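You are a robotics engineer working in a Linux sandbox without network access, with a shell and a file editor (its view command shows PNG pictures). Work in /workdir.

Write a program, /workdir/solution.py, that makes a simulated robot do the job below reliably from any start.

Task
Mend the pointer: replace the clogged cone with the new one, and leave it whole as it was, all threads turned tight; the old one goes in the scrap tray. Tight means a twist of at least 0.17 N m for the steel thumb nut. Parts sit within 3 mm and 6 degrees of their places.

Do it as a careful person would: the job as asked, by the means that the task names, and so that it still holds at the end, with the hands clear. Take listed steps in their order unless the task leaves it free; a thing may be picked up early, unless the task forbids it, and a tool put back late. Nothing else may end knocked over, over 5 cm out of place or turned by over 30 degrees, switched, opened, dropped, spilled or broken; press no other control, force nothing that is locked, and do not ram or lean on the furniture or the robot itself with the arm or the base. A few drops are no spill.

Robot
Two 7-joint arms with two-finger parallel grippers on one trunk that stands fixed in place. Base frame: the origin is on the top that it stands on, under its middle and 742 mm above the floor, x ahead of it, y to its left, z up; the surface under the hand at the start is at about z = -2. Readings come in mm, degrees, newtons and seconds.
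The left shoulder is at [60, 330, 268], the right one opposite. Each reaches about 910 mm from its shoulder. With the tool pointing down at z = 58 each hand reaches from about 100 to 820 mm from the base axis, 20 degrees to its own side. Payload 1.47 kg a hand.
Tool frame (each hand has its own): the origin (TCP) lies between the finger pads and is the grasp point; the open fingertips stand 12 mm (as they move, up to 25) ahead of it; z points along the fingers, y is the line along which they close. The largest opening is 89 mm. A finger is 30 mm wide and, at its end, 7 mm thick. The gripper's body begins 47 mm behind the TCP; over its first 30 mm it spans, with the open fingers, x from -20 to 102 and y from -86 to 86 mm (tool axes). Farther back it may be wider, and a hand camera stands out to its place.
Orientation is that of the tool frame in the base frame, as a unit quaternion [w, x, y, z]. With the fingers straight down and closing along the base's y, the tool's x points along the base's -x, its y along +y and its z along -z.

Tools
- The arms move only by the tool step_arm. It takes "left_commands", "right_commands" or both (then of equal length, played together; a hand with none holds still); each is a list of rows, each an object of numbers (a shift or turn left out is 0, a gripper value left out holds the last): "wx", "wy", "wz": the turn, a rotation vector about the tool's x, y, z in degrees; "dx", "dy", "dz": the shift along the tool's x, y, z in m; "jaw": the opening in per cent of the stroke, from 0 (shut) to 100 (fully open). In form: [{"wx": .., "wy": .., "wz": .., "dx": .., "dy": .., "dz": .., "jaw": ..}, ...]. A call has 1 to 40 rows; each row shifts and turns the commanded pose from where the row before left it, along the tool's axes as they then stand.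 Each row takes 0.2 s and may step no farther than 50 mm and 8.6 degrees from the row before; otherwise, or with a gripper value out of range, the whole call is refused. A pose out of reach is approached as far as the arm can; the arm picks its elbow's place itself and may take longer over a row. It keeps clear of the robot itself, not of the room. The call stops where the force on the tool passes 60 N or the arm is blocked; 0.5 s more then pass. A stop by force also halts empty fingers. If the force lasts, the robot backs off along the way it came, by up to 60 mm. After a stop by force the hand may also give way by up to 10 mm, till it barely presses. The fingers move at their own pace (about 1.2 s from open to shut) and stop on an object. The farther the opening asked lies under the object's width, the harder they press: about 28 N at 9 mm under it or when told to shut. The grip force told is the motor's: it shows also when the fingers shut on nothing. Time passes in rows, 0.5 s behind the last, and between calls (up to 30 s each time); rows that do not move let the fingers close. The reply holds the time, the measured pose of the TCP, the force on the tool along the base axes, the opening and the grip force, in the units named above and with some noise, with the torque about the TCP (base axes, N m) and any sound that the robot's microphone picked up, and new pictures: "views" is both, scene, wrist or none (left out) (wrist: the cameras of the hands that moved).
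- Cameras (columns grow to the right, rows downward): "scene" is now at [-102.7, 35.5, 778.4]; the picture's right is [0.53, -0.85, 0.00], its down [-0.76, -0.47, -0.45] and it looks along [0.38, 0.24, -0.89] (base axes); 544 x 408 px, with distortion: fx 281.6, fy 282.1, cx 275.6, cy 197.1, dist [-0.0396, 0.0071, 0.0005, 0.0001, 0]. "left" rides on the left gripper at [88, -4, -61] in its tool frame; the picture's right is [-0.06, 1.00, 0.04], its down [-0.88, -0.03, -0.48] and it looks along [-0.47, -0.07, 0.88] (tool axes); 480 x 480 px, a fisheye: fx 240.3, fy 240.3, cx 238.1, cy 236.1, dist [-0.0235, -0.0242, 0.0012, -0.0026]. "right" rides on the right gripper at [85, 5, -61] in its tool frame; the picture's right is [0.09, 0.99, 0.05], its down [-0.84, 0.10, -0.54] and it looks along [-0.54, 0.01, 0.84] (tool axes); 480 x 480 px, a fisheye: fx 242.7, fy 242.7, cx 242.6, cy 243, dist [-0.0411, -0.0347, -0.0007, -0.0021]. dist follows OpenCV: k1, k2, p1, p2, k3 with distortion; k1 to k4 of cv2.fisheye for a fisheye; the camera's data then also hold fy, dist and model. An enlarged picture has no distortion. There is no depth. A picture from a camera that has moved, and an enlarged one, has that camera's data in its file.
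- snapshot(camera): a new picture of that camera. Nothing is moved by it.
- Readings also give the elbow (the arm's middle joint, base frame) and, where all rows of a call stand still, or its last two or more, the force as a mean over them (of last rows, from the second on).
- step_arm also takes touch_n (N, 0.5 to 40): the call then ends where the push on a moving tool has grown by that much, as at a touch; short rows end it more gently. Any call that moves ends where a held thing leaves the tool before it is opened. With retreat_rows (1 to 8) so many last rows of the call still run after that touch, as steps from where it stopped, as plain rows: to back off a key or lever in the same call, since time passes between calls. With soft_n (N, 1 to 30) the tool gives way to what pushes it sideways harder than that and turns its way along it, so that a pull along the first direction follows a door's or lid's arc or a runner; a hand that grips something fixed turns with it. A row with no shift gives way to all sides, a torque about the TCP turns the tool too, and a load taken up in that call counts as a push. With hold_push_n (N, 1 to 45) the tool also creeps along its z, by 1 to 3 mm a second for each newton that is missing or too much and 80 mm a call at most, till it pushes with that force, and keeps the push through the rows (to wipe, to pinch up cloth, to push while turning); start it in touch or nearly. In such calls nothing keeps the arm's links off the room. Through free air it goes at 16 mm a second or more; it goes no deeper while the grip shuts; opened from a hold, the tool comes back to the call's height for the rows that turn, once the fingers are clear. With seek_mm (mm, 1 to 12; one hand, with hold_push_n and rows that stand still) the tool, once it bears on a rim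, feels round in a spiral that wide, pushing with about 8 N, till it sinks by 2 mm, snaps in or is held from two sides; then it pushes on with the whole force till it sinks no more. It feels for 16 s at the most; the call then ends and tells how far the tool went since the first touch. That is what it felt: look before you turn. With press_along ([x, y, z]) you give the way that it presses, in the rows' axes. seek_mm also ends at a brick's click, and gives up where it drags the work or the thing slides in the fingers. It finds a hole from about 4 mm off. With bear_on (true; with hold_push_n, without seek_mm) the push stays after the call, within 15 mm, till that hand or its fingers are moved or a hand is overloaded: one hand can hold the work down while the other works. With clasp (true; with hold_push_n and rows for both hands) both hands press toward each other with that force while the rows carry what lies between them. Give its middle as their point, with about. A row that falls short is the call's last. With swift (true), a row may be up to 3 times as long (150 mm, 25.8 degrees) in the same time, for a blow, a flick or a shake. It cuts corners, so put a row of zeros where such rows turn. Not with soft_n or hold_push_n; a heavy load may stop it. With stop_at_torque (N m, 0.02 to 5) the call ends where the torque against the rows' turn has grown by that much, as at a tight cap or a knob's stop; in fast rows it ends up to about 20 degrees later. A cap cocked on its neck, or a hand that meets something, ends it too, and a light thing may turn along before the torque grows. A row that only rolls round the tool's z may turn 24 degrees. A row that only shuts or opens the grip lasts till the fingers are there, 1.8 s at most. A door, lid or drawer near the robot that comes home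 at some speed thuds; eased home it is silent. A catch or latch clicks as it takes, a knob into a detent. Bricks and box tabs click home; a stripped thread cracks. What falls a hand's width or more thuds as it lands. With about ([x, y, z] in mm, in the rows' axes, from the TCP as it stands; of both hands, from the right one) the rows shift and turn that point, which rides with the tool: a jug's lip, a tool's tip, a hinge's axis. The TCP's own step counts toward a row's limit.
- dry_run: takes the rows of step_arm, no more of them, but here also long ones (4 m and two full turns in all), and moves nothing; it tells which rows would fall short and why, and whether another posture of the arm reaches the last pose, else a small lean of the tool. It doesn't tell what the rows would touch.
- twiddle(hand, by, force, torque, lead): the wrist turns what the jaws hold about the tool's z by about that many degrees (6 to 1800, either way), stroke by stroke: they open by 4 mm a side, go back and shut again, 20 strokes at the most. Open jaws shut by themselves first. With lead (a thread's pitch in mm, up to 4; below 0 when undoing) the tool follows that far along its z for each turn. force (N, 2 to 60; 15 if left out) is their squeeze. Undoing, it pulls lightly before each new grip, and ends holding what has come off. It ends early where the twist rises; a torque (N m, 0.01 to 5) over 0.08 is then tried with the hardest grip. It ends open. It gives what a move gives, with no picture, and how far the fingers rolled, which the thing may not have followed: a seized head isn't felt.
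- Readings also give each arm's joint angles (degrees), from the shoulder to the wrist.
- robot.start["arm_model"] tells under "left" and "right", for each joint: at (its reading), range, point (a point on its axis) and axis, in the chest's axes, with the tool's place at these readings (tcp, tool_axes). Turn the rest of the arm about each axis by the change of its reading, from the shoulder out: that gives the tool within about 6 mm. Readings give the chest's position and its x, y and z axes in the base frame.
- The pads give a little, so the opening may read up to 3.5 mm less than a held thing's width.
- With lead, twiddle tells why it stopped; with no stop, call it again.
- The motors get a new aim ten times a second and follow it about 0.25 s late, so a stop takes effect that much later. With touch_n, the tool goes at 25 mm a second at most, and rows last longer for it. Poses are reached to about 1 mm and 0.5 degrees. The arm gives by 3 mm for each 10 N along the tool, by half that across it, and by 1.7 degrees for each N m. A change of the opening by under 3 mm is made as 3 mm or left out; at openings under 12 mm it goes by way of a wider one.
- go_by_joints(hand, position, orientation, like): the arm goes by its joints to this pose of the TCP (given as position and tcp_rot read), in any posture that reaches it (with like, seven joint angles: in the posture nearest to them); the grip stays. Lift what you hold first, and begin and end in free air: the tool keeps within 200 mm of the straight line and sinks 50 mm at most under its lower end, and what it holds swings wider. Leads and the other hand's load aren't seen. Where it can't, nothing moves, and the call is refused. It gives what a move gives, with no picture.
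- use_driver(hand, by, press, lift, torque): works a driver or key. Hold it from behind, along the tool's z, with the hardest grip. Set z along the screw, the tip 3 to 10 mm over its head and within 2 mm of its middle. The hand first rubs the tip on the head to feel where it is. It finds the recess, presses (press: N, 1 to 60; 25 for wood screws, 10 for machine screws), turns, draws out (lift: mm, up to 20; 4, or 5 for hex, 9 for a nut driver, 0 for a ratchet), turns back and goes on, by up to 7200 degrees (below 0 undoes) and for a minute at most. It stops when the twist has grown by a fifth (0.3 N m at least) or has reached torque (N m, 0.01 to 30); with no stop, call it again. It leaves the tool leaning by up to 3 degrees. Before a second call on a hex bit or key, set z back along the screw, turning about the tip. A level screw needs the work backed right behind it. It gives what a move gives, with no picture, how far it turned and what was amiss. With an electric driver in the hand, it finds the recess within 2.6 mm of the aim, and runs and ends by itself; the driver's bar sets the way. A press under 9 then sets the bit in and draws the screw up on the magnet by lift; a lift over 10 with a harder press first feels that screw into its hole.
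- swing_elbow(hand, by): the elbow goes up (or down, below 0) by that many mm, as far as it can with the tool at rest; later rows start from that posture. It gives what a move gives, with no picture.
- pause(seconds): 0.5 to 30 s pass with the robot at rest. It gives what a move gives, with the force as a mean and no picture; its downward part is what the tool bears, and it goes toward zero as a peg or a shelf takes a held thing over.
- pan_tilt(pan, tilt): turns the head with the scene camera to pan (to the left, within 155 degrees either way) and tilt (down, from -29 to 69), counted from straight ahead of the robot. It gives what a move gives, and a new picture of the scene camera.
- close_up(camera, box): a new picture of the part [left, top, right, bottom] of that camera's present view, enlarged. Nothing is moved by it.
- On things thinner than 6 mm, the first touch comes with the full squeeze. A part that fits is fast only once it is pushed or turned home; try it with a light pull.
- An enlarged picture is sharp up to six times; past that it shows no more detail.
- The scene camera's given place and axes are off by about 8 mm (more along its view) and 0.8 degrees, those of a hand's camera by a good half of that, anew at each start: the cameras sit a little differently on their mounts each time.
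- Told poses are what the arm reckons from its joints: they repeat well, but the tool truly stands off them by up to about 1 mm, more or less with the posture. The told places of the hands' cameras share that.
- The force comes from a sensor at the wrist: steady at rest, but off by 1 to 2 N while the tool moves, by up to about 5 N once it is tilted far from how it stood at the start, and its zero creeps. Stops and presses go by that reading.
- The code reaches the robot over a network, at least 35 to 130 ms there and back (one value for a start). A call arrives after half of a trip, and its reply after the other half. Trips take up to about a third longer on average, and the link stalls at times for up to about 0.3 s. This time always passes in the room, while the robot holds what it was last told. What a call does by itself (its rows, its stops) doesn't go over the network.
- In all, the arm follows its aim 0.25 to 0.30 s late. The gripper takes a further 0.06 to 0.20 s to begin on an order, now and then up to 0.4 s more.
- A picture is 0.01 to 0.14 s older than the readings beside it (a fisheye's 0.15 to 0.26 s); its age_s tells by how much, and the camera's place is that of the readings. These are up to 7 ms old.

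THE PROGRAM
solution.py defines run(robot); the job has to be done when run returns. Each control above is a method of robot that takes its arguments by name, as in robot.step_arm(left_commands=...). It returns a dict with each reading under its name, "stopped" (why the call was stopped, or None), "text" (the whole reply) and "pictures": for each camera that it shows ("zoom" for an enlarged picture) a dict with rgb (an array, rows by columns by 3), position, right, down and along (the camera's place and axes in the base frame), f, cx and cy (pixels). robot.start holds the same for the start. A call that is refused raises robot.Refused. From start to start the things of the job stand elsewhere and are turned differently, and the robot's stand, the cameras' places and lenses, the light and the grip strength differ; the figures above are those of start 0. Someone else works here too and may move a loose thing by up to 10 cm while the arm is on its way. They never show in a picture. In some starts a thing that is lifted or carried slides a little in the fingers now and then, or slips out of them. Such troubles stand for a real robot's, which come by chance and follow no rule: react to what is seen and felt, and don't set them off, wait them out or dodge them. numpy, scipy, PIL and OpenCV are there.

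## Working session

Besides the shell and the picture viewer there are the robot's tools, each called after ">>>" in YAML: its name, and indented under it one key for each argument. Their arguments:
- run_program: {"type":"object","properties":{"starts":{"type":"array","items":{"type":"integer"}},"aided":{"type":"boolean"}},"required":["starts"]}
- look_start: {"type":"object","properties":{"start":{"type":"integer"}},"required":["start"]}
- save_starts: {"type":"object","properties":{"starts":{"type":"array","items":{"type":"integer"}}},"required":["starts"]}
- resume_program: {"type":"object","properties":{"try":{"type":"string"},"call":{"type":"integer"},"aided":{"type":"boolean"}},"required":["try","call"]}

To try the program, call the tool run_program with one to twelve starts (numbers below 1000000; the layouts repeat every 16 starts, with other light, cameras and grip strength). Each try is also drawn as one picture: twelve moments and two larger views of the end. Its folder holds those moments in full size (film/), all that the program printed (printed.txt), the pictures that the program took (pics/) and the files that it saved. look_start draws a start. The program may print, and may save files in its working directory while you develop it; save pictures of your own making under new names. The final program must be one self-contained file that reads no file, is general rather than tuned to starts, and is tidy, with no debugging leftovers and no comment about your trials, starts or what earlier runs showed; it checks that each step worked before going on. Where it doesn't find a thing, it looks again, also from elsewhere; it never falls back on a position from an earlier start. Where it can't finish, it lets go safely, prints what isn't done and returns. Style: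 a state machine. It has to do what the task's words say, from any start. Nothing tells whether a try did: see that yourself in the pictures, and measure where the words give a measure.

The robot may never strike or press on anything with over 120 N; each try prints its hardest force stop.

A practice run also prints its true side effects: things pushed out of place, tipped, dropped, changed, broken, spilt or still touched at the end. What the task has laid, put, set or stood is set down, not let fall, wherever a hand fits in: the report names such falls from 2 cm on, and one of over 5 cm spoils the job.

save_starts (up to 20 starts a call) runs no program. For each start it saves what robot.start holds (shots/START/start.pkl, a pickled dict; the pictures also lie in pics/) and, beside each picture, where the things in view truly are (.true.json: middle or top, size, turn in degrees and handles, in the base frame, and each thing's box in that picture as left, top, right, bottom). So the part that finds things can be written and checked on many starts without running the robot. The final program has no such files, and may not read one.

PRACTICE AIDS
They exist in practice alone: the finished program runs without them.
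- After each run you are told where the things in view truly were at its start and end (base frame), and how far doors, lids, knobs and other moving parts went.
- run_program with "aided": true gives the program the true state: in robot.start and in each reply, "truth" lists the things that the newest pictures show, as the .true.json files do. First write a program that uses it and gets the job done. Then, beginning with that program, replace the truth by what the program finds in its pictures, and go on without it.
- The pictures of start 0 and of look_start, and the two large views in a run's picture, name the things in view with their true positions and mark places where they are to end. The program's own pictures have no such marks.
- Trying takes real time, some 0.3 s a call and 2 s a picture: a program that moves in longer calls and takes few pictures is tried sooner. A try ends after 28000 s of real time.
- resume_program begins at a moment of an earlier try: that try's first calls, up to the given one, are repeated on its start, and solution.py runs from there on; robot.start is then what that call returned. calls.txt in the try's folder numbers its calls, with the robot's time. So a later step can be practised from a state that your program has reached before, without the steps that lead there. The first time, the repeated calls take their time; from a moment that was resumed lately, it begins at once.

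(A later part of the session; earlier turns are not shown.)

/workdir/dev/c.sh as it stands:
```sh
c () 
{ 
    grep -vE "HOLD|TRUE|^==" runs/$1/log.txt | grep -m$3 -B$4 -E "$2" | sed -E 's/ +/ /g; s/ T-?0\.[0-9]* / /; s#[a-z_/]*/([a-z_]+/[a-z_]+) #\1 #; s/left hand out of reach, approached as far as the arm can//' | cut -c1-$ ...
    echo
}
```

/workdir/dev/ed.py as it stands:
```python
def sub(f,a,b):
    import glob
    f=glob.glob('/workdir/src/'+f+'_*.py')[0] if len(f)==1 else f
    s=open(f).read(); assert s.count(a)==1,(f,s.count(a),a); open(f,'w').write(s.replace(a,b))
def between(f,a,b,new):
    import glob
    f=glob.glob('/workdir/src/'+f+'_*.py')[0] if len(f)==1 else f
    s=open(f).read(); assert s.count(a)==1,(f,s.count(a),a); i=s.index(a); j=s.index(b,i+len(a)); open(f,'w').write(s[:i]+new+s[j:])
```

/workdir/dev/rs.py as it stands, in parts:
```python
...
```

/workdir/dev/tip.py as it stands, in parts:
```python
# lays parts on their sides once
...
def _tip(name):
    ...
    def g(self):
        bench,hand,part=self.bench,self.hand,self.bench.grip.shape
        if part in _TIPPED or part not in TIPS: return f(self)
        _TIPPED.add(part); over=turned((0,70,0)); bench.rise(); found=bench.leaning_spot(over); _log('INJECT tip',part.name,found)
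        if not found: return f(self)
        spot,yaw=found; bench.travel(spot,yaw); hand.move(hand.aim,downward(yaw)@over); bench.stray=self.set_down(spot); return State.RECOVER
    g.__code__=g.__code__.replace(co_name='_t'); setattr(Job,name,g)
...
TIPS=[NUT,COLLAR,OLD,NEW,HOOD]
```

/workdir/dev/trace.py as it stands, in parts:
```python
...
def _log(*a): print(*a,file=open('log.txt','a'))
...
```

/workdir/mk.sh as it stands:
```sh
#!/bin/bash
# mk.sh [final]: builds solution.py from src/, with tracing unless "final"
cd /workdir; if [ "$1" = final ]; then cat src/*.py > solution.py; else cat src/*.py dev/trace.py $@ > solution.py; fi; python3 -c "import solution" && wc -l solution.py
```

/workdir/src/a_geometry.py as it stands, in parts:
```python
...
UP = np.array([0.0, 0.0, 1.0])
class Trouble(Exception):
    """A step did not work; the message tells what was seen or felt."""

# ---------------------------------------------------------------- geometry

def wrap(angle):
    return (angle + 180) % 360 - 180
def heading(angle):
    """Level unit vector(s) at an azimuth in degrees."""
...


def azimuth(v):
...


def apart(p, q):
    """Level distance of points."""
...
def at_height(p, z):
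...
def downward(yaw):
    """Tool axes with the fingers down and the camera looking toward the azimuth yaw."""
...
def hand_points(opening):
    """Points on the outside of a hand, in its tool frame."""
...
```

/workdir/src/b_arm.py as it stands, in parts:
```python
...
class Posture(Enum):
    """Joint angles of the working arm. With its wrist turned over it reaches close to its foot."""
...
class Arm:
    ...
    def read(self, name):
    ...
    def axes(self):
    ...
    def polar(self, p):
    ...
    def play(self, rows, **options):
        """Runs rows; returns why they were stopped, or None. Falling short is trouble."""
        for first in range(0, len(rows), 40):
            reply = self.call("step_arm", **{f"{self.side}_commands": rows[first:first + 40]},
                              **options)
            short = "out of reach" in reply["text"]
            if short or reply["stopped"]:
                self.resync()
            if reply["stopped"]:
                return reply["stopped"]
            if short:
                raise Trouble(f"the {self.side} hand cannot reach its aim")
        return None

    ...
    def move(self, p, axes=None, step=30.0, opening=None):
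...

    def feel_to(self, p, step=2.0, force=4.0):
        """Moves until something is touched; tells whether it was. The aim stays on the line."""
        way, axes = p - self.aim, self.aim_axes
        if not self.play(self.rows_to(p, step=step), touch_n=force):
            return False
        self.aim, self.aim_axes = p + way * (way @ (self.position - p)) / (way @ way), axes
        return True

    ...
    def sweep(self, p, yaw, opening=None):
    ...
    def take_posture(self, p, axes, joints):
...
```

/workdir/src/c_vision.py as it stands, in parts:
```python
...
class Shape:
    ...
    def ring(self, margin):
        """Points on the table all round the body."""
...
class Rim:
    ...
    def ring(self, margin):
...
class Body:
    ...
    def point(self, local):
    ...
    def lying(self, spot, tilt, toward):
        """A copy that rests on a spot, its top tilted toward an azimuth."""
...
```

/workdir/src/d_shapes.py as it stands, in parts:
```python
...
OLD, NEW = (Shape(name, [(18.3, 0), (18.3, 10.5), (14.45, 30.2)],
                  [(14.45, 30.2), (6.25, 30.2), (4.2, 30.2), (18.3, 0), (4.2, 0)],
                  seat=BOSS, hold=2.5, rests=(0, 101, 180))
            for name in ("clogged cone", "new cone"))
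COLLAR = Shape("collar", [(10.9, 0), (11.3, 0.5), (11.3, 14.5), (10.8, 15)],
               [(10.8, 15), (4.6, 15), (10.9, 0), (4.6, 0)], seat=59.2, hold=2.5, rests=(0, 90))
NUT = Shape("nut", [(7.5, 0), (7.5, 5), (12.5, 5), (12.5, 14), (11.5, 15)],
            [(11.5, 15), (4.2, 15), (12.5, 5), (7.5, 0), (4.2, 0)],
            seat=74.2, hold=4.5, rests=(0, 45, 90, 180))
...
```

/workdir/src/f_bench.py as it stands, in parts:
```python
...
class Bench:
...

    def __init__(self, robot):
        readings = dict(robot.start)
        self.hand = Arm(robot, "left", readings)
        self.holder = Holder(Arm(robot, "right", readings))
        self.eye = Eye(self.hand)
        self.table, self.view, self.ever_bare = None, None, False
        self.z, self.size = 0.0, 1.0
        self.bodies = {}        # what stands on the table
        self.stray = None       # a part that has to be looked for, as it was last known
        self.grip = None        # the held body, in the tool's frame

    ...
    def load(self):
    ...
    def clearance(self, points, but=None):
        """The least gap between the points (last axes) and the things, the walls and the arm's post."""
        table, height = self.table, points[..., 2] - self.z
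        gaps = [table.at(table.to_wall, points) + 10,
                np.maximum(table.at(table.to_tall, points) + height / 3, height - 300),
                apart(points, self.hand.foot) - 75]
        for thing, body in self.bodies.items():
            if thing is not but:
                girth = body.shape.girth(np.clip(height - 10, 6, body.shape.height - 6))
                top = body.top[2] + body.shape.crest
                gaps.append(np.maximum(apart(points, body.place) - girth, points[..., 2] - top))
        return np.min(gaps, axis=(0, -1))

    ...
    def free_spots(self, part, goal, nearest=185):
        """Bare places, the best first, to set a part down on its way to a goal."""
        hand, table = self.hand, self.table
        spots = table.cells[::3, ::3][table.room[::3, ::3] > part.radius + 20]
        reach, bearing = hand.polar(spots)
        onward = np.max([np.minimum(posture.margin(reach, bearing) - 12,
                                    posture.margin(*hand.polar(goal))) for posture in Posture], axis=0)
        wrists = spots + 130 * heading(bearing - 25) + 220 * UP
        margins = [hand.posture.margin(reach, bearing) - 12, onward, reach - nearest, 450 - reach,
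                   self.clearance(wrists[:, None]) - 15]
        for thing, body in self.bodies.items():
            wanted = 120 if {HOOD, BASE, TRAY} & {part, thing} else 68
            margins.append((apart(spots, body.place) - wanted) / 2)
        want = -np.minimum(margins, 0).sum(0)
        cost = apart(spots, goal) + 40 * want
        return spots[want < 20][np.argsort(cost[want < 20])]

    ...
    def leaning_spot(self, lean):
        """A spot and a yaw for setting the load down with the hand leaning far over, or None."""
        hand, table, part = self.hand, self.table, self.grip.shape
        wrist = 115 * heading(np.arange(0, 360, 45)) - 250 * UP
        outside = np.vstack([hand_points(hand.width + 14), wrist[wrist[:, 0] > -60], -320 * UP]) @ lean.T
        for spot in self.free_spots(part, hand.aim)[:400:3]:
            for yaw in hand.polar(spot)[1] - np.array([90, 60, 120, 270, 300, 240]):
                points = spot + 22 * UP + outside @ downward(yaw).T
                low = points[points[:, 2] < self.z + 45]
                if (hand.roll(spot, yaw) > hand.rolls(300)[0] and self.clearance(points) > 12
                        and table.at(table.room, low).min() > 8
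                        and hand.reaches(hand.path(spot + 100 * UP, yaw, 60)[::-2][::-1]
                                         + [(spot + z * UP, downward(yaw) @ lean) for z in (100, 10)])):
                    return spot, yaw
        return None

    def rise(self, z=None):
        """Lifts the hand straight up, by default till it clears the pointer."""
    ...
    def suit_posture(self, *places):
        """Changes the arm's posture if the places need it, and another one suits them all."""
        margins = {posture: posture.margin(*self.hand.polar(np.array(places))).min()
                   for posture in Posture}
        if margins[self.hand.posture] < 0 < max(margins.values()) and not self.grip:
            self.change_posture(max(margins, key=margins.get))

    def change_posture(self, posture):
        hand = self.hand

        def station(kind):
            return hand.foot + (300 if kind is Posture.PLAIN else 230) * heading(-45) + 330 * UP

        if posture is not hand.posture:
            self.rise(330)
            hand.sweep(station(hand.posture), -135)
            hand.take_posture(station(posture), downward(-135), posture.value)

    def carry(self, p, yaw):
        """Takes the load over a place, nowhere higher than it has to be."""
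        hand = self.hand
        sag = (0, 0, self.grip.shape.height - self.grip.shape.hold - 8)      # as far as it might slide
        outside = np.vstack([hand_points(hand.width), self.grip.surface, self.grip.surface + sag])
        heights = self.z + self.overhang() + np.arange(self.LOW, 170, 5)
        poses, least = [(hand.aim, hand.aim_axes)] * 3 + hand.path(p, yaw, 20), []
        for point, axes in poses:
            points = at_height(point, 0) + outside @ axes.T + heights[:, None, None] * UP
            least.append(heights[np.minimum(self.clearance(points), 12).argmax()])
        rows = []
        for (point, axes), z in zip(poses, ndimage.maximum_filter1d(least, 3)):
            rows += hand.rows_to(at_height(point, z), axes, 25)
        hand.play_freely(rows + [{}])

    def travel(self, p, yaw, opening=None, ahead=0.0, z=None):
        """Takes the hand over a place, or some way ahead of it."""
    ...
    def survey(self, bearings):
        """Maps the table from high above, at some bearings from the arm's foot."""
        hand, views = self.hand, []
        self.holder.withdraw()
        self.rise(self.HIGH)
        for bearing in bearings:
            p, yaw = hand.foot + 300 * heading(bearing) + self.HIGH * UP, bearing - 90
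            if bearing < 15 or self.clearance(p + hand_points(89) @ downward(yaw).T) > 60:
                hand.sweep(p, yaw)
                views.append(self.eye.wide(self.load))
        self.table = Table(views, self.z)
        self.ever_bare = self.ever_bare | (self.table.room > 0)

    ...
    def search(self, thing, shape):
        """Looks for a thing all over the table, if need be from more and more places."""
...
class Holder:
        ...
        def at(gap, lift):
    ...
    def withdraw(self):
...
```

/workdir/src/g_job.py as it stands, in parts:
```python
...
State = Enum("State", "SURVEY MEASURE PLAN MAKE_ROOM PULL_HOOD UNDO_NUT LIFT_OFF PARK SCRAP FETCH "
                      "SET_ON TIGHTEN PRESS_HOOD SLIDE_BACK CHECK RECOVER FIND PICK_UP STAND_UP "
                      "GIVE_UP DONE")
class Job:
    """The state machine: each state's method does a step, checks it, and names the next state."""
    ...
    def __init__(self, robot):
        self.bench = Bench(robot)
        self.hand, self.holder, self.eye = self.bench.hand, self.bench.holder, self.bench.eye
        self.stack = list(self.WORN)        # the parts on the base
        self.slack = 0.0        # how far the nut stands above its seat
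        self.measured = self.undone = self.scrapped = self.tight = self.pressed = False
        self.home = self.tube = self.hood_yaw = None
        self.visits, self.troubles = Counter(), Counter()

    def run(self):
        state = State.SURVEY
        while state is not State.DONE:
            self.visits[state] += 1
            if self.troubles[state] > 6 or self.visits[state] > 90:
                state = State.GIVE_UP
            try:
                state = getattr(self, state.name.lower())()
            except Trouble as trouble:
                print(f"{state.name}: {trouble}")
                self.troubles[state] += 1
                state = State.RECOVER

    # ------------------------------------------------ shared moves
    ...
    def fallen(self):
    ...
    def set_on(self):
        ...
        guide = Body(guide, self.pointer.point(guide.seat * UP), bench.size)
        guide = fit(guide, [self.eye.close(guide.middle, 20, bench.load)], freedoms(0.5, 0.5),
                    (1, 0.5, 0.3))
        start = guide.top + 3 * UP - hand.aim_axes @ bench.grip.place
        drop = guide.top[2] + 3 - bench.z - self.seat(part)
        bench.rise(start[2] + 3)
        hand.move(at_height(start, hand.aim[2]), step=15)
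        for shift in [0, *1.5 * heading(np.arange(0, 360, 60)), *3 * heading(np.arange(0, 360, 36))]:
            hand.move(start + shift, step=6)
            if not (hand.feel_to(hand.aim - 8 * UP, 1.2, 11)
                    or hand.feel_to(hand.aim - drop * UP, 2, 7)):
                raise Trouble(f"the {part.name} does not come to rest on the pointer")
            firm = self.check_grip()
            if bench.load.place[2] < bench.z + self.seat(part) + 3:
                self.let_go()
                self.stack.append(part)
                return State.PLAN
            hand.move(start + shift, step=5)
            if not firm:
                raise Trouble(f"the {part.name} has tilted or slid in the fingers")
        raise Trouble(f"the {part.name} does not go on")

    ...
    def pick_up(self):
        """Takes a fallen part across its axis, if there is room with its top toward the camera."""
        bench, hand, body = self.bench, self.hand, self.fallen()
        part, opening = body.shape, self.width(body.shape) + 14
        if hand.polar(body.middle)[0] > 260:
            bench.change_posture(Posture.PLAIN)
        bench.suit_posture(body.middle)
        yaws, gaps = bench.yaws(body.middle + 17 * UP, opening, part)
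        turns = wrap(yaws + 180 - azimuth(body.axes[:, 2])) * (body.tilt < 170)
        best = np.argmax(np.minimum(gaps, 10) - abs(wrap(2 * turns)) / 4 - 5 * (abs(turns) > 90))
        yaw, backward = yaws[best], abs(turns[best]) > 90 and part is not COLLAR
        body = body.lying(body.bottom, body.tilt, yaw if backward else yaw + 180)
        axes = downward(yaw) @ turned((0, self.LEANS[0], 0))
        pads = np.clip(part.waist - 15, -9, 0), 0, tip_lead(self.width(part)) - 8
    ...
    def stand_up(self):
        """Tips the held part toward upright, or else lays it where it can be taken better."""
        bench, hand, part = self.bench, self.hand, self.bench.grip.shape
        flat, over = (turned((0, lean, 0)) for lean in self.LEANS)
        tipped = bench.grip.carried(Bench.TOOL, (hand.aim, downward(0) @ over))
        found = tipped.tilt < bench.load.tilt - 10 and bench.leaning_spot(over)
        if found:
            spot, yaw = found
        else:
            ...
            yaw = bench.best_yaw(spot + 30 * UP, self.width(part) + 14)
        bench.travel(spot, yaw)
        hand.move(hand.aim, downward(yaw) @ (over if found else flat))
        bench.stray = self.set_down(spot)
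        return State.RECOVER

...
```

```bash
cd /workdir && cat > /tmp/a.py <<'E'
import glob,re,numpy as np
np.set_printoptions(precision=1,suppress=True,floatmode='fixed',sign=' ')
V=lambda s:np.array([float(x) for x in s.replace(',',' ').split()])
for d in sorted(glob.glob('/workdir/runs/04[01]*/log.txt')):
    for blk in open(d).read().split('== '):
        if blk.startswith('set_on') and 'fit set_on spindle' in blk:
            m=re.findall(r'fit check_grip ([\w ]+) \[([^]]*)\]',blk)
            if m[0][0] not in('nut','collar'): continue
            g=V(re.search(r"tip \[([^]]*)\]",blk).group(1))
            P=re.findall(r't\d+ l (\S+) \[([^]]*)\] y(\S+)',blk)
            i=max(k for k,p in enumerate(P) if 'carry' in p[0]); off=V(m[0][1])-V(P[i][1])
            j=min(k for k,p in enumerate(P) if 'feel_to' in p[0]); y=np.radians(float(P[j][2])); R=np.array([[np.cos(y),np.sin(y),0],[-np.sin(y),np.cos(y),0]])
            print(d.split('/')[-2][2:].replace('start',''),m[0][0][:3],len(m)-1,'hover',R@(V(P[j-1][1])+off-g),'first',R@(V(P[j][1])+off-g),'final',R@(V(m[-1][1])-g))
E
python3 /tmp/a.py
```

```text
0_0 col 3 hover [ 0.1  0.4] first [-0.0  1.0] final [-0.9  0.3]
0_0 nut 1 hover [-0.8  0.8] first [-0.3  0.2] final [ 0.3  0.3]
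0_1 col 4 hover [ 0.9  0.4] first [ 1.1  0.3] final [-0.5 -0.7]
0_1 nut 1 hover [-0.1  0.4] first [-0.4  0.1] final [-0.2  0.2]
0_10 col 1 hover [-0.2 -0.4] first [-0.0  0.1] final [ 0.1  0.4]
0_10 nut 1 hover [-0.2 -0.3] first [-0.1  0.1] final [ 0.2  0.4]
0_13 col 1 hover [-1.6 -0.4] first [-0.8 -0.0] final [-1.2  0.1]
0_13 nut 6 hover [-1.8 -0.3] first [-1.8 -0.2] final [ 0.1 -0.2]
0_14 col 1 hover [-0.1  0.7] first [-0.4  0.4] final [-0.4  0.5]
0_14 nut 1 hover [ 0.8  0.4] first [ 0.1  0.1] final [ 0.2  0.1]
0_15 col 1 hover [-0.4 -0.1] first [ 0.1 -0.0] final [ 0.1  0.2]
0_15 nut 1 hover [ 0.1 -0.6] first [ 0.2 -0.5] final [ 0.5  0.1]
0_2 col 1 hover [ 0.5  0.6] first [-0.0  0.5] final [ 0.2  0.0]
0_2 nut 1 hover [ 1.2  0.5] first [ 1.2  0.3] final [ 0.6  0.3]
0_4 col 1 hover [-0.5 -0.4] first [-0.1 -0.2] final [-0.3  0.7]
0_4 nut 1 hover [-0.6  0.3] first [-0.3  0.3] final [ 0.2  0.1]
0_6 col 4 hover [ 1.0  0.4] first [ 1.0  0.7] final [ 0.3  0.2]
0_6 nut 1 hover [ 0.9  0.5] first [ 0.9  0.5] final [ 0.6 -0.0]
0_9 col 1 hover [ 0.1 -0.2] first [-0.2 -0.1] final [-0.0 -0.1]
0_9 nut 1 hover [ 0.3 -0.9] first [ 0.2 -0.8] final [ 0.1 -0.0]
1_2 col 1 hover [ 1.1  0.0] first [ 0.3  0.0] final [ 0.0  0.1]
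1_2 nut 1 hover [ 0.1  0.3] first [ 0.0  0.0] final [ 0.5 -0.1]
1_3 col 3 hover [ 0.1  0.5] first [ 0.2  0.9] final [-0.5  0.8]
1_3 nut 4 hover [-0.3  0.5] first [-0.2  1.0] final [-0.6 -0.5]
1_3 nut 1 hover [-0.5  0.7] first [-0.2 -0.2] final [ 0.1  0.0]
1_9 col 1 hover [ 0.5  0.0] first [-0.1 -0.1] final [ 0.1 -0.3]
1_9 nut 1 hover [ 1.0 -1.0] first [ 0.2 -0.4] final [ 0.3 -0.7]
```

```bash
cd /workdir && cat > /tmp/e.py <<'E'
exec(open('dev/ed.py').read())
sub('a','''

# ---------------------------------------------------------------- geometry''','''

class OutOfReach(Trouble):
    """An arm has come to the end of a joint."""


# ---------------------------------------------------------------- geometry''')
sub('b','raise Trouble(f"the {self.side} hand cannot reach its aim")','raise OutOfReach(f"the {self.side} hand cannot reach its aim")')
sub('b','''    def feel_to(self''','''    def home_in(self, p):
        """Moves to a point, then edges down while making up for the arm's own sideways error."""
        self.move(p, step=6)
        for _ in range(3):
            if apart(p, self.position) > 0.3:
                self.move(self.aim + at_height(0.8 * (p - self.position), -0.4))

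    def feel_to(self''')
sub('g','''            hand.move(start + shift, step=6)
            if not (hand.feel_to(hand.aim - 8 * UP, 1.2, 11)''','''            hand.home_in(start + shift)
            if not (hand.feel_to(at_height(hand.aim, start[2] - 8), 1.2, 11)''')
sub('g','''            hand.move(start + shift, step=5)
''','''            hand.move(at_height(hand.aim, start[2]), step=5)
''')
sub('f','''                np.maximum(table.at(table.to_tall, points) + height / 3, height - 300),
''','''                np.maximum(table.at(table.to_tall, points - height[..., None] * self.TALL_LEAN),
                           height - 300),
''')
sub('f','''
    def __init__(self, robot):
        readings''','''    TALL_LEAN = heading(0) / 3      # a standing leaflet leans away from the robot

    def __init__(self, robot):
        readings''')
sub('f','''self.clearance(wrists[:, None]) - 15]''','''self.clearance(wrists[:, None]) - 15, (table.at(table.to_tall, spots) - 130) / 15]''')
sub('f','''        wrist = 115 * heading(np.arange(0, 360, 45)) - 250 * UP
        outside = np.vstack([hand_points(hand.width + 14), wrist[wrist[:, 0] > -60], -320 * UP]) @ lean.T
''','''        ring = heading(np.arange(0, 360, 30))
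        outside = np.vstack([hand_points(hand.width + 14), 115 * ring[ring[:, 0] > -0.6] - 250 * UP,
                             *(55 * ring - back * UP for back in range(85, 330, 30))]) @ lean.T
''')
between('f','        if margins[self.hand.posture] < 0','    def carry(self','''        if margins[self.hand.posture] < 0 < max(margins.values()) and not self.grip:
            self.change_posture(max(margins, key=margins.get))

    def change_posture(self, posture):
        """High over the table, puts the arm's present posture in order, then goes into another."""
        hand = self.hand

        def station(kind):
            return hand.foot + (300 if kind is Posture.PLAIN else 230) * heading(-45) + 330 * UP

        present = hand.posture
        self.rise(330)
        hand.sweep(station(present), -135)
        for kind in [present] if posture is present else [present, posture]:
            hand.take_posture(station(kind), downward(-135), kind.value)

''')
sub('g','''        if hand.polar(body.middle)[0] > 260:
''','''        if hand.polar(body.middle)[0] > 260 and hand.posture is not Posture.PLAIN:
''')
sub('g','''        found = tipped.tilt < bench.load.tilt - 10 and bench.leaning_spot(over)
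''','''        helps = tipped.tilt < bench.load.tilt - 10 and hand.posture is Posture.PLAIN
        found = helps and bench.leaning_spot(over)
''')
sub('g','''        bench.travel(spot, yaw)
        hand.move(hand.aim, downward(yaw) @''','''        bench.travel(spot, yaw)
        bench.rise(spot[2] + 90)
        hand.move(hand.aim, downward(yaw) @''')
sub('g','''                self.troubles[state] += 1
''','''                self.troubles[state] += 1
                self.cramped |= isinstance(trouble, OutOfReach)
''')
sub('g','''        self.home = self.tube''','''        self.cramped = False        # the arm's joints have drifted toward their ends
        self.home = self.tube''')
sub('g','''        self.holder.withdraw()
        return State.PLAN if self.measured''','''        self.holder.withdraw()
        if self.cramped:
            self.cramped = False
            bench.change_posture(hand.posture)
        return State.PLAN if self.measured''')
sub('dev/tip.py','if part in _TIPPED or part not in TIPS:','if part in _TIPPED or part not in TIPS or hand.posture is not Posture.PLAIN:')
sub('dev/tip.py','bench.travel(spot,yaw);','bench.travel(spot,yaw); bench.rise(spot[2]+90);')
E
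python3 /tmp/e.py; cat > /tmp/p.py <<'E'
def _patch(job):
    job.cramped=False
    b=job.bench
    for p in (Posture.CLOSE_LEFT,Posture.CLOSE_RIGHT,Posture.CLOSE_LEFT,Posture.PLAIN,Posture.CLOSE_RIGHT,Posture.PLAIN):
        _J['job']=job
        try: b.change_posture(p); print(p.name,job.hand.read('joint angles').astype(int))
        except Trouble as t: print(p.name,t)
    job.run=lambda:None
E
python3 dev/rs.py 041_start9 252 /tmp/p.py
```

```text
1842 solution.py
plan 2155537
```

>>> resume_program:
  try: "041_start9"
  call: 252

```text
start 9: the program ran to its end; ended at 566 s after 19 calls; force stops 0; side effects: none; picture: runs/042_start9/film.png
truly, at the start (base frame, mm): new cone middle [244.0, 569.0, 8.0], turned 102.0 degrees; pointer hood middle [305.0, 377.0, 58.0], turned -72.0 degrees; scrap tray top [301.0, 241.0, -3.0], turned -105.0 degrees; leaflet middle [527.0, 439.0, 133.0], turned -96.0 degrees; tone block middle [444.0, -34.0, 5.0], turned 9.0 degrees; pointer base middle [305.0, 377.0, 36.0], turned -72.0 degrees; tone block middle [486.0, -101.0, 5.0], turned -153.0 degrees; tone block middle [386.0, 112.0, 5.0], turned -68.0 degrees; tone scale frame middle [323.0, -114.0, 1.0], turned -86.0 degrees; tone block middle [291.0, 110.0, 5.0], turned -51.0 degrees; tone block middle [482.0, -222.0, 5.0], turned -24.0 degrees; scrap tray middle [301.0, 241.0, 7.0], turned -105.0 degrees
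truly, at the end (base frame, mm): new cone middle [244.0, 569.0, 8.0], turned 101.0 degrees; clamp collar middle [277.0, 495.0, 0.0], turned -46.0 degrees; steel thumb nut middle [441.0, 150.0, 1.0], turned 16.0 degrees; pointer hood middle [198.0, 110.0, 38.0], turned 75.0 degrees; scrap tray top [301.0, 241.0, -3.0], turned -105.0 degrees; tone block middle [291.0, 110.0, 5.0], turned -51.0 degrees; tone block middle [427.0, -307.0, 5.0], turned -88.0 degrees; tone block middle [482.0, -222.0, 5.0], turned -24.0 degrees; tone block middle [389.0, 110.0, 5.0], turned -75.0 degrees; tone block middle [331.0, -371.0, 5.0], turned -43.0 degrees; scrap tray middle [301.0, 241.0, 7.0], turned -105.0 degrees; tone scale frame middle [323.0, -114.0, 1.0], turned -86.0 degrees; tone block middle [486.0, -101.0, 5.0], turned -153.0 degrees; tone block middle [444.0, -34.0, 5.0], turned 9.0 degrees; pointer base middle [304.0, 379.0, 36.0], turned -72.0 degrees
CLOSE_LEFT [ 67 -20 -15 119 174 -79 -81]
CLOSE_RIGHT [-54  38 135 121 153 -88 -46]
CLOSE_LEFT [ 64 -19 -14 119 175 -79 -82]
PLAIN [ 42 -35   1 131   1  83  88]
CLOSE_RIGHT [-55  38 135 121 153 -87 -47]
PLAIN [ 42 -35   1 131   1  83  88]
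```

```bash
cd /workdir && cat >> dev/tip.py <<'E'
# stands parts on their heads once
_FLIPPED=set(); _pu=Job.pick_up
def _p(self):
    b=self.fallen(); part=b.shape
    if part in FLIPS and part not in _FLIPPED:
        _FLIPPED.add(part); _log('INJECT flip'); _su=self.bench.look_at; self.bench.look_at=lambda *a:True
        w=b.point(part.waist*UP); n=b.lying(b.bottom,90,azimuth(b.axes[:,2])+180); n.place+=at_height(w-n.point(part.waist*UP),0)*(part is NUT); self.bench.bodies[part]=n
        try: return _pu(self)
        finally: del self.bench.look_at
    return _pu(self)
Job.pick_up=_p
TIPS=[NUT,COLLAR,NEW]; FLIPS=[NUT,NEW]
E
./mk.sh dev/tip.py
```

```text
1858 solution.py
```

>>> run_program:
  starts: [18,20,31]
  aided: true

```text
start 18: the program ran to its end; ended at 763 s after 453 calls; force stops 0; side effects: none; picture: runs/043_start18/film.png
truly, at the start (base frame, mm): new cone middle [438.0, 402.0, 7.0], turned 175.0 degrees; pointer hood middle [366.0, 259.0, 59.0], turned -117.0 degrees; scrap tray top [406.0, 104.0, -5.0], turned -117.0 degrees; scrap tray middle [406.0, 104.0, 4.0], turned -117.0 degrees; tone block middle [418.0, -28.0, 2.0], turned -99.0 degrees; tone block middle [294.0, -17.0, 2.0], turned -58.0 degrees; leaflet middle [642.0, 167.0, 122.0], turned -107.0 degrees; pointer base middle [366.0, 259.0, 36.0], turned -117.0 degrees; tone block middle [457.0, -147.0, 2.0], turned -50.0 degrees
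truly, at the end (base frame, mm): new cone middle [366.0, 264.0, 36.0], turned 151.0 degrees; clamp collar middle [366.0, 263.0, 59.0], turned -107.0 degrees; steel thumb nut middle [365.0, 264.0, 75.0], turned -55.0 degrees; pointer hood middle [365.0, 264.0, 59.0], turned -118.0 degrees; clogged cone middle [409.0, 107.0, 10.0], turned -135.0 degrees; scrap tray top [406.0, 104.0, -5.0], turned -117.0 degrees; scrap tray middle [406.0, 104.0, 4.0], turned -117.0 degrees; pointer base middle [365.0, 264.0, 36.0], turned -114.0 degrees; tone block middle [418.0, -28.0, 2.0], turned -99.0 degrees; tone block middle [294.0, -17.0, 2.0], turned -58.0 degrees; leaflet middle [642.0, 167.0, 122.0], turned -107.0 degrees; tone block middle [457.0, -147.0, 2.0], turned -50.0 degrees; tone block middle [337.0, -286.0, 2.0], turned 149.0 degrees; tone block middle [348.0, -423.0, 2.0], turned -72.0 degrees; tone scale frame middle [252.0, -238.0, -1.0], turned -103.0 degrees; tone block middle [229.0, -488.0, 2.0], turned -83.0 degrees
UNDO_NUT: the holding hand met something above the base
UNDO_NUT: the holding hand met something above the base
UNDO_NUT: the holding hand met something above the base
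FETCH: the collar is no longer under the hand
FETCH: the collar is not seen at its place
The nut is tightened with 0.34 N m.
FETCH: the hood is not seen at its place
The pointer is mended, and the clogged cone is in the scrap tray.

start 20: the program ran to its end; ended at 770 s after 416 calls; force stops 0; side effects: none; picture: runs/043_start20/film.png
truly, at the start (base frame, mm): new cone middle [298.0, 454.0, 9.0], turned -47.0 degrees; pointer hood middle [344.0, 374.0, 58.0], turned -87.0 degrees; scrap tray top [350.0, 169.0, -2.0], turned -97.0 degrees; tone block middle [362.0, 33.0, 5.0], turned -98.0 degrees; tone block middle [381.0, -87.0, 5.0], turned 20.0 degrees; pointer base middle [344.0, 374.0, 36.0], turned -87.0 degrees; leaflet middle [575.0, 301.0, 136.0], turned -99.0 degrees; scrap tray middle [350.0, 169.0, 8.0], turned -97.0 degrees; tone block middle [390.0, -198.0, 5.0], turned -148.0 degrees; tone block middle [261.0, 66.0, 5.0], turned -94.0 degrees; tone scale frame middle [237.0, -138.0, 1.0], turned -113.0 degrees; tone block middle [337.0, -309.0, 5.0], turned -99.0 degrees
truly, at the end (base frame, mm): new cone middle [271.0, 513.0, 11.0], turned -158.0 degrees; clamp collar middle [140.0, -90.0, 1.0], turned -8.0 degrees; steel thumb nut middle [213.0, 31.0, 2.0], turned 136.0 degrees; pointer hood middle [396.0, 540.0, 38.0], turned -87.0 degrees; clogged cone middle [351.0, 173.0, 13.0], turned -124.0 degrees; scrap tray top [350.0, 169.0, -2.0], turned -97.0 degrees; pointer base middle [346.0, 379.0, 36.0], turned -86.0 degrees; tone block middle [337.0, -309.0, 5.0], turned -99.0 degrees; tone block middle [390.0, -198.0, 5.0], turned -148.0 degrees; leaflet middle [575.0, 301.0, 136.0], turned -99.0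 degrees; tone block middle [255.0, -387.0, 5.0], turned -110.0 degrees; tone block middle [381.0, -87.0, 5.0], turned 20.0 degrees; scrap tray middle [350.0, 169.0, 8.0], turned -97.0 degrees; prism head middle [-47.0, 671.0, 13.0], turned 144.0 degrees; tone scale frame middle [237.0, -138.0, 1.0], turned -113.0 degrees; tone block middle [161.0, -371.0, 5.0], turned -34.0 degrees
PICK_UP: the left hand was stopped: stopped in row 5 (left hand): the held thing left the tool; the commanded pose is now the measured one
PICK_UP: the fingers shut to 11.9 mm, which is not the nut
RECOVER: the left hand was stopped: stopped in row 1 (left hand): the arm was blocked (hand on the robot's body); the commanded pose is now the measured one
STAND_UP: the left hand cannot reach its aim
RECOVER: the left hand cannot reach its aim
RECOVER: the left hand cannot reach its aim
RECOVER: the left hand cannot reach its aim
RECOVER: the left hand cannot reach its aim
RECOVER: the left hand cannot reach its aim
RECOVER: the left hand cannot reach its aim
GIVE_UP: the left hand cannot reach its aim
Not done: the new cone on; the collar on; the nut on; the hood on; the nut tight; the hood pressed home; the last look.

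start 31: the program ran to its end; ended at 1202 s after 698 calls; force stops 0; side effects: none; picture: runs/043_start31/film.png
truly, at the start (base frame, mm): new cone middle [217.0, 421.0, 8.0], turned -83.0 degrees; pointer hood middle [326.0, 312.0, 60.0], turned -102.0 degrees; scrap tray top [360.0, 158.0, -4.0], turned -114.0 degrees; leaflet middle [523.0, 423.0, 118.0], turned -92.0 degrees; pointer base middle [326.0, 312.0, 37.0], turned -102.0 degrees; tone block middle [429.0, 52.0, 3.0], turned -116.0 degrees; tone block middle [428.0, -31.0, 3.0], turned 6.0 degrees; tone block middle [291.0, 19.0, 3.0], turned -112.0 degrees; scrap tray middle [360.0, 158.0, 6.0], turned -114.0 degrees; tone block middle [479.0, -147.0, 3.0], turned -130.0 degrees; tone scale frame middle [345.0, -174.0, -1.0], turned -90.0 degrees
truly, at the end (base frame, mm): new cone middle [217.0, 421.0, 8.0], turned -83.0 degrees; clamp collar middle [328.0, 314.0, 60.0], turned -103.0 degrees; steel thumb nut middle [243.0, 154.0, 0.0], turned -48.0 degrees; pointer hood middle [305.0, 511.0, 38.0], turned -104.0 degrees; clogged cone middle [328.0, 314.0, 37.0], turned -102.0 degrees; scrap tray top [360.0, 158.0, -4.0], turned -114.0 degrees; pointer base middle [327.0, 314.0, 37.0], turned -102.0 degrees; scrap tray middle [360.0, 158.0, 6.0], turned -114.0 degrees; leaflet middle [523.0, 423.0, 118.0], turned -92.0 degrees; tone block middle [429.0, 52.0, 3.0], turned -116.0 degrees; tone block middle [441.0, -243.0, 3.0], turned -107.0 degrees; tone block middle [291.0, 19.0, 3.0], turned -112.0 degrees; tone block middle [442.0, -376.0, 3.0], turned -73.0 degrees; tone scale frame middle [345.0, -174.0, -1.0], turned -90.0 degrees; tone block middle [352.0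, -384.0, 3.0], turned -25.0 degrees; tone block middle [479.0, -147.0, 3.0], turned -130.0 degrees
PICK_UP: the left hand was stopped: stopped in row 3 (left hand): the held thing left the tool; the commanded pose is now the measured one
FIND: the nut is not found
FIND: the nut is not found
FIND: the nut is not found
FIND: the nut is not found
FIND: the nut is not found
LIFT_OFF: the fingers met something on their way round the collar
LIFT_OFF: the fingers met something on their way round the collar
LIFT_OFF: the fingers met something on their way round the collar
LIFT_OFF: the fingers met something on their way round the collar
LIFT_OFF: the fingers met something on their way round the collar
LIFT_OFF: the fingers met something on their way round the collar
LIFT_OFF: the fingers met something on their way round the collar
Not done: the clogged cone into the scrap tray; the new cone on; the collar on; the nut on; the hood on; the nut tight; the hood pressed home; the last look.
```

```bash
cd /workdir && for s in 18 20 31; do dev/ev 043_start$s; done
```

```text
survey measure pull_hood park undo_nut 
!! TROUBLE the holding hand met something above the base
undo_nut 
!! TROUBLE the holding hand met something above the base
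undo_nut 
!! TROUBLE the holding hand met something above the base
undo_nut lift_off park 
INJECT tip nut (([290 , 495 , -8.42]), np.float64(-54))
find:163 
 nut [278 515 -0.73] toward 0 score 1.76 pres 0.79 tilt 0 alt 1.00/180
lift_off park lift_off scrap find:212 
 clogged cone [408 106 10] toward 0 score 1.58 pres 0.99 tilt 0 alt 0.96/180
fetch set_on fetch 
!! TROUBLE the collar is no longer under the hand
fetch 
!! TROUBLE the collar is not seen at its place
find:254 
 collar [320 375 -8.42] NO score 0.17 pres 0.00 tilt 90 alt 0.15/90
 collar [243 333 -0.73] toward 0 score 1.28 pres 0.83 tilt 0 alt 0.68/90
fetch set_on fetch set_on tighten fetch 
!! TROUBLE the hood is not seen at its place
find:398 
 hood [281 196 31 ] toward 0 score 1.63 pres 1.00 tilt 0 alt 0.47/90
fetch set_on press_hood check 
 clogged cone [408 107 10] toward 0 score 1.54 pres 0.99 tilt 0 alt 0.98/180
survey measure pull_hood park undo_nut lift_off park 
INJECT tip nut (([185 , 75 , -5.04]), np.float64(-123))
find:126 
 nut [183 72 7.03] toward -123 score 1.20 pres 0.93 tilt 90 alt 0.69/90
pick_up:135 
INJECT flip
!! TROUBLE the left hand was stopped: stopped in row 5 (left hand): the held thing left the tool; the commanded pose is now the me
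find:150 
 nut [165 50 2.2 ] toward 0 score 1.28 pres 0.68 tilt 180 alt 0.86/0
pick_up:154 
!! TROUBLE the fingers shut to 11 mm, which is not the nut
pick_up:164 find:172 
 nut [164 50 -5.04] NO score 0.03 pres 0.00 tilt 90 alt 0.03/90
 nut [210 139 2.2 ] toward 0 score 1.32 pres 0.66 tilt 180 alt 0.88/0
pick_up:193 stand_up:200 find:212 
 nut [304 30 2.2 ] toward 0 score 1.14 pres 0.68 tilt 180 alt 0.93/0
pick_up:216 stand_up:228 find:241 
 nut [213 29 7.03] toward 29 score 1.28 pres 0.89 tilt 90 alt 0.96/90
pick_up:245 stand_up:252 find:265 
 nut [213 31 2.2 ] toward 0 score 1.69 pres 0.79 tilt 0 alt 0.90/45
lift_off park 
INJECT tip collar (([155 , -75 , -5.04]), np.float64(-166))
find:293 
 collar [151 -79 5.87] toward -165 score 1.42 pres 0.89 tilt 90 alt 1.41/90
pick_up:297 stand_up:304 find:317 
 collar [139 -90 2.2 ] toward 0 score 1.55 pres 0.82 tilt 0 alt 0.72/90
lift_off scrap find:338 
 clogged cone [350 172 13] toward 0 score 1.65 pres 1.00 tilt 0 alt 0.93/180
fetch set_on 
INJECT tip new cone (([ 80 , -120 , -5.04]), np.float64(-177))
!! TROUBLE the left hand was stopped: stopped in row 1 (left hand): the arm was blocked (hand on the robot's body); the commanded 
find:373 
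 new cone [ 75 -128 11] toward 173 score 1.36 pres 1.00 tilt 101 alt 0.98/101
pick_up:377 
INJECT flip
stand_up:383 
!! TROUBLE the left hand cannot reach its aim
!! TROUBLE the left hand cannot reach its aim
!! TROUBLE the left hand cannot reach its aim
!! TROUBLE the left hand cannot reach its aim
!! TROUBLE the left hand cannot reach its aim
!! TROUBLE the left hand cannot reach its aim
!! TROUBLE the left hand cannot reach its aim
give_up 
!! TROUBLE the left hand cannot reach its aim
park 
survey measure pull_hood park undo_nut lift_off park 
INJECT tip nut (([230 , 135 , -6.99]), np.float64(-108))
find:130 
 nut [235 127 5.66] toward -107 score 1.04 pres 0.41 tilt 90 alt 0.76/90
pick_up:139 
INJECT flip
!! TROUBLE the left hand was stopped: stopped in row 3 (left hand): the held thing left the tool; the commanded pose is now the me
find:155 
 nut [235 127 25] NO score 1.37 pres 0.10 tilt 0 alt 0.89/45
 nut [240 155 -6.99] NO score 1.37 pres 0.00 tilt 0 alt 0.92/45
 nut [290 40 -6.99] NO score 0.66 pres 0.90 tilt 90 alt 0.66/90
 nut [135 275 -6.99] NO score 0.47 pres 0.50 tilt 90 alt 0.47/45
 nut [240 155 -6.99] NO score 1.35 pres 0.00 tilt 0 alt 0.88/45
 nut [290 40 -6.99] NO score 0.68 pres 0.90 tilt 90 alt 0.66/45
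 nut [370 115 -6.99] NO score 0.55 pres 0.01 tilt 90 alt 0.49/90
 nut [240 155 -6.99] NO score 1.52 pres 0.00 tilt 0 alt 0.88/45
 nut [290 40 -6.99] NO score 0.70 pres 1.00 tilt 90 alt 0.68/90
 nut [370 115 -6.99] NO score 0.45 pres 0.05 tilt 90 alt 0.43/90
!! TROUBLE the nut is not found
find:238 
 nut [235 127 25] NO score 1.34 pres 0.00 tilt 0 alt 0.87/45
 nut [240 155 -6.99] NO score 1.38 pres 0.00 tilt 0 alt 0.88/45
 nut [290 40 -6.99] NO score 0.63 pres 1.00 tilt 90 alt 0.61/90
 nut [225 405 -6.99] NO score 0.48 pres 0.03 tilt 90 alt 0.44/90
 nut [240 155 -6.99] NO score 1.61 pres 0.00 tilt 0 alt 0.87/45
 nut [290 40 -6.99] NO score 0.69 pres 1.00 tilt 90 alt 0.63/90
 nut [370 115 -6.99] NO score 0.55 pres 0.02 tilt 90 alt 0.45/90
 nut [240 155 -6.99] NO score 1.39 pres 0.01 tilt 0 alt 0.91/45
 nut [290 40 -6.99] NO score 0.65 pres 1.00 tilt 90 alt 0.62/90
 nut [130 270 -6.99] NO score 0.47 pres 0.54 tilt 45 alt 0.43/90
!! TROUBLE the nut is not found
find:316 
 nut [235 127 25] NO score 1.39 pres 0.00 tilt 0 alt 0.90/45
 nut [240 155 -6.99] NO score 1.38 pres 0.01 tilt 0 alt 0.89/45
 nut [290 40 -6.99] NO score 0.67 pres 0.90 tilt 90 alt 0.67/90
 nut [370 115 -6.99] NO score 0.57 pres 0.02 tilt 90 alt 0.45/90
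 nut [240 155 -6.99] NO score 1.35 pres 0.00 tilt 0 alt 0.89/45
 nut [290 40 -6.99] NO score 0.70 pres 1.00 tilt 90 alt 0.70/90
 nut [370 115 -6.99] NO score 0.50 pres 0.02 tilt 90 alt 0.46/90
 nut [240 155 -6.99] NO score 1.38 pres 0.00 tilt 0 alt 0.93/45
 nut [290 40 -6.99] NO score 0.72 pres 0.90 tilt 90 alt 0.68/45
 nut [370 115 -6.99] NO score 0.55 pres 0.02 tilt 90 alt 0.46/90
!! TROUBLE the nut is not found
find:394 
 nut [235 127 25] NO score 1.51 pres 0.00 tilt 0 alt 0.89/45
 nut [240 155 -6.99] NO score 1.60 pres 0.00 tilt 0 alt 0.90/45
 nut [290 40 -6.99] NO score 0.69 pres 1.00 tilt 90 alt 0.66/90
 nut [370 115 -6.99] NO score 0.53 pres 0.03 tilt 90 alt 0.46/90
 nut [240 155 -6.99] NO score 1.36 pres 0.00 tilt 0 alt 0.90/45
 nut [290 40 -6.99] NO score 0.69 pres 1.00 tilt 90 alt 0.65/90
 nut [415 55 -6.99] NO score 0.67 pres 0.73 tilt 90 alt 0.61/90
 nut [240 155 -6.99] NO score 1.36 pres 0.00 tilt 0 alt 0.88/45
 nut [290 40 -6.99] NO score 0.68 pres 0.90 tilt 90 alt 0.66/90
 nut [415 55 -6.99] NO score 0.67 pres 1.00 tilt 90 alt 0.64/90
!! TROUBLE the nut is not found
find:472 
 nut [235 127 25] NO score 1.42 pres 0.02 tilt 0 alt 0.92/45
 nut [240 155 -6.99] NO score 1.36 pres 0.00 tilt 0 alt 0.94/45
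 nut [290 40 -6.99] NO score 0.70 pres 1.00 tilt 90 alt 0.69/90
 nut [415 55 -6.99] NO score 0.65 pres 0.93 tilt 90 alt 0.63/90
 nut [240 155 -6.99] NO score 1.55 pres 0.00 tilt 0 alt 0.90/45
 nut [290 40 -6.99] NO score 0.71 pres 1.00 tilt 90 alt 0.70/90
 nut [415 55 -6.99] NO score 0.65 pres 0.74 tilt 90 alt 0.64/90
 nut [240 155 -6.99] NO score 1.40 pres 0.00 tilt 0 alt 0.92/45
 nut [290 40 -6.99] NO score 0.71 pres 1.00 tilt 90 alt 0.66/90
 nut [415 55 -6.99] NO score 0.66 pres 0.97 tilt 90 alt 0.65/90
!! TROUBLE the nut is not found
find:550 
 nut [235 127 25] NO score 1.37 pres 0.28 tilt 0 alt 0.90/45
 nut [240 155 -6.99] NO score 1.36 pres 0.00 tilt 0 alt 0.89/45
 nut [290 40 -6.99] NO score 0.73 pres 1.00 tilt 90 alt 0.70/90
 nut [415 55 -6.99] NO score 0.70 pres 1.00 tilt 90 alt 0.65/90
 nut [240 155 -6.99] NO score 1.39 pres 0.20 tilt 0 alt 0.90/45
 nut [290 40 -6.99] NO score 0.70 pres 0.90 tilt 90 alt 0.69/90
 nut [415 55 -6.99] NO score 0.69 pres 1.00 tilt 90 alt 0.62/90
 nut [241 153 0.6 ] toward 0 score 1.37 pres 0.36 tilt 0 alt 0.93/45
lift_off 
!! TROUBLE the fingers met something on their way round the collar
lift_off 
!! TROUBLE the fingers met something on their way round the collar
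lift_off 
!! TROUBLE the fingers met something on their way round the collar
lift_off 
!! TROUBLE the fingers met something on their way round the collar
lift_off 
!! TROUBLE the fingers met something on their way round the collar
lift_off 
!! TROUBLE the fingers met something on their way round the collar
lift_off 
!! TROUBLE the fingers met something on their way round the collar
give_up 
```

```bash
cd /workdir && . dev/c.sh; c 043_start18 "TROUBLE the holding" 3 2; grep -E "TRUE pointer (hood|base)" runs/043_start18/log.txt | awk '$3=="hood"' | uniq | sed -n '4,14p' | cut -c20-; c 043_start31 "TROUBLE the fingers met" 2 4; grep -B3 "TROUBLE the hood" runs/043_start18/log.txt | cut -c1-150
```

```text
74 t104 r apply/move [344.1 206.2 68.5] y-22.3 F [ 0. 0.3 -0.1] w0.0 J [ 29 35 28 108 -149 3 38 -207] 
75 t105 r apply/feel_to [344.8 208.2 61.2] y-22.4 F [-0.2 -0.1 0.2] w0.0 J [ 29 36 29 107 -149 4 37 -203] TOUCH
!! TROUBLE the holding hand met something above the base
--
87 t122 r apply/move [335.5 211.1 68.2] y-32.4 F [0.2 0.2 0. ] w0.0 J [ 60 30 0 107 -152 3 64 -161] 
88 t123 r apply/feel_to [336. 211.4 65.4] y-32.2 F [0.4 0. 1.2] w0.0 J [ 60 30 0 107 -152 3 64 -159] TOUCH
!! TROUBLE the holding hand met something above the base
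--
100 t140 r apply/move [325.8 223.4 77.7] y-47.8 F [ 1. 3. 14.6] w0.0 J [ 104 41 -47 102 -134 -8 81 -105] 
101 t141 r apply/feel_to [325.7 223.2 77.3] y-47.9 F [-0.2 0. 1.2] w0.0 J [ 104 41 -47 101 -134 -9 80 -105] TOUCH
!! TROUBLE the holding hand met something above the base

hood [367.0, 260.0, 64.0] -117.0 0 [18.0, 111.0]
hood [367.0, 260.0, 73.0] -117.0 0 [27.0, 119.0]
hood [367.0, 260.0, 74.0] -117.0 0 [27.0, 120.0]
hood [367.0, 260.0, 73.0] -117.0 1 [26.0, 120.0]
hood [275.0, 181.0, 77.0] -119.0 1 [30.0, 124.0]
hood [276.0, 180.0, 78.0] -119.0 1 [31.0, 125.0]
hood [276.0, 180.0, 43.0] -119.0 1 [-4.0, 90.0]
hood [275.0, 180.0, 38.0] -119.0 1 [-9.0, 84.0]
hood [275.0, 180.0, 37.0] -119.0 0 [-9.0, 84.0]
hood [276.0, 182.0, 37.0] -119.0 0 [-9.0, 84.0]
hood [275.0, 182.0, 37.0] -119.0 0 [-9.0, 84.0]
619 t1113 l straddle/move [337.2 309.1 130.3] y-106.3 F [-0.6 0. 0.5] w40.4 J [-78 22 96 135 150 -51 -67 425] 
 620 fit look_at pointer [326.96 313.69 -6.99] d [0.03 0.39 0. ] size 1.013 tilt 0.0 sup 0.58 agree 0.72
621 t1114 l straddle/move [337. 309.5 119.8] y-106.3 F [-0.5 0.1 0.5] w40.4 J [-75 22 93 136 149 -49 -67 424] 
622 t1116 l straddle/feel_to [336.8 309.4 91.5] y-106.3 F [-0.8 0.2 2. ] w40.4 J [-68 23 85 138 146 -45 -63 422] TOUCH
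!! TROUBLE the fingers met something on their way round the collar
--
630 t1125 l straddle/move [336.7 309.2 126.2] y-105.8 F [-0.3 0.2 0.7] w40.4 J [-77 22 95 136 150 -50 -67 424] 
 631 fit look_at pointer [326.65 313.43 -6.99] d [ 0.01 -0.03 0. ] size 1.013 tilt 0.0 sup 0.54 agree 0.67
632 t1127 l straddle/move [337.1 309.3 116.5] y-105.8 F [-0.8 0.2 0.8] w40.4 J [-74 22 92 136 149 -48 -66 422] 
633 t1129 l straddle/feel_to [336.5 309. 91.3] y-105.8 F [-0.5 0. 2.1] w40.4 J [-67 23 85 138 146 -45 -63 421] TOUCH
!! TROUBLE the fingers met something on their way round the collar

== fetch 392
393 t682 l fetch/visit/travel/sweep [274.7 179.9 146.4] y-135.0 F [ 0.2 -0.2  0.3] T0.04 w73.5 J [126 -31 -71 139 143 -56 -56 412] 
    394 fit look_at hood [280.77 194.95  -8.42] d [0.95 1.15 0.  ] size 1.025 tilt 0.0 sup 0.41 agree 0.43
!! TROUBLE the hood is not seen at its place
```

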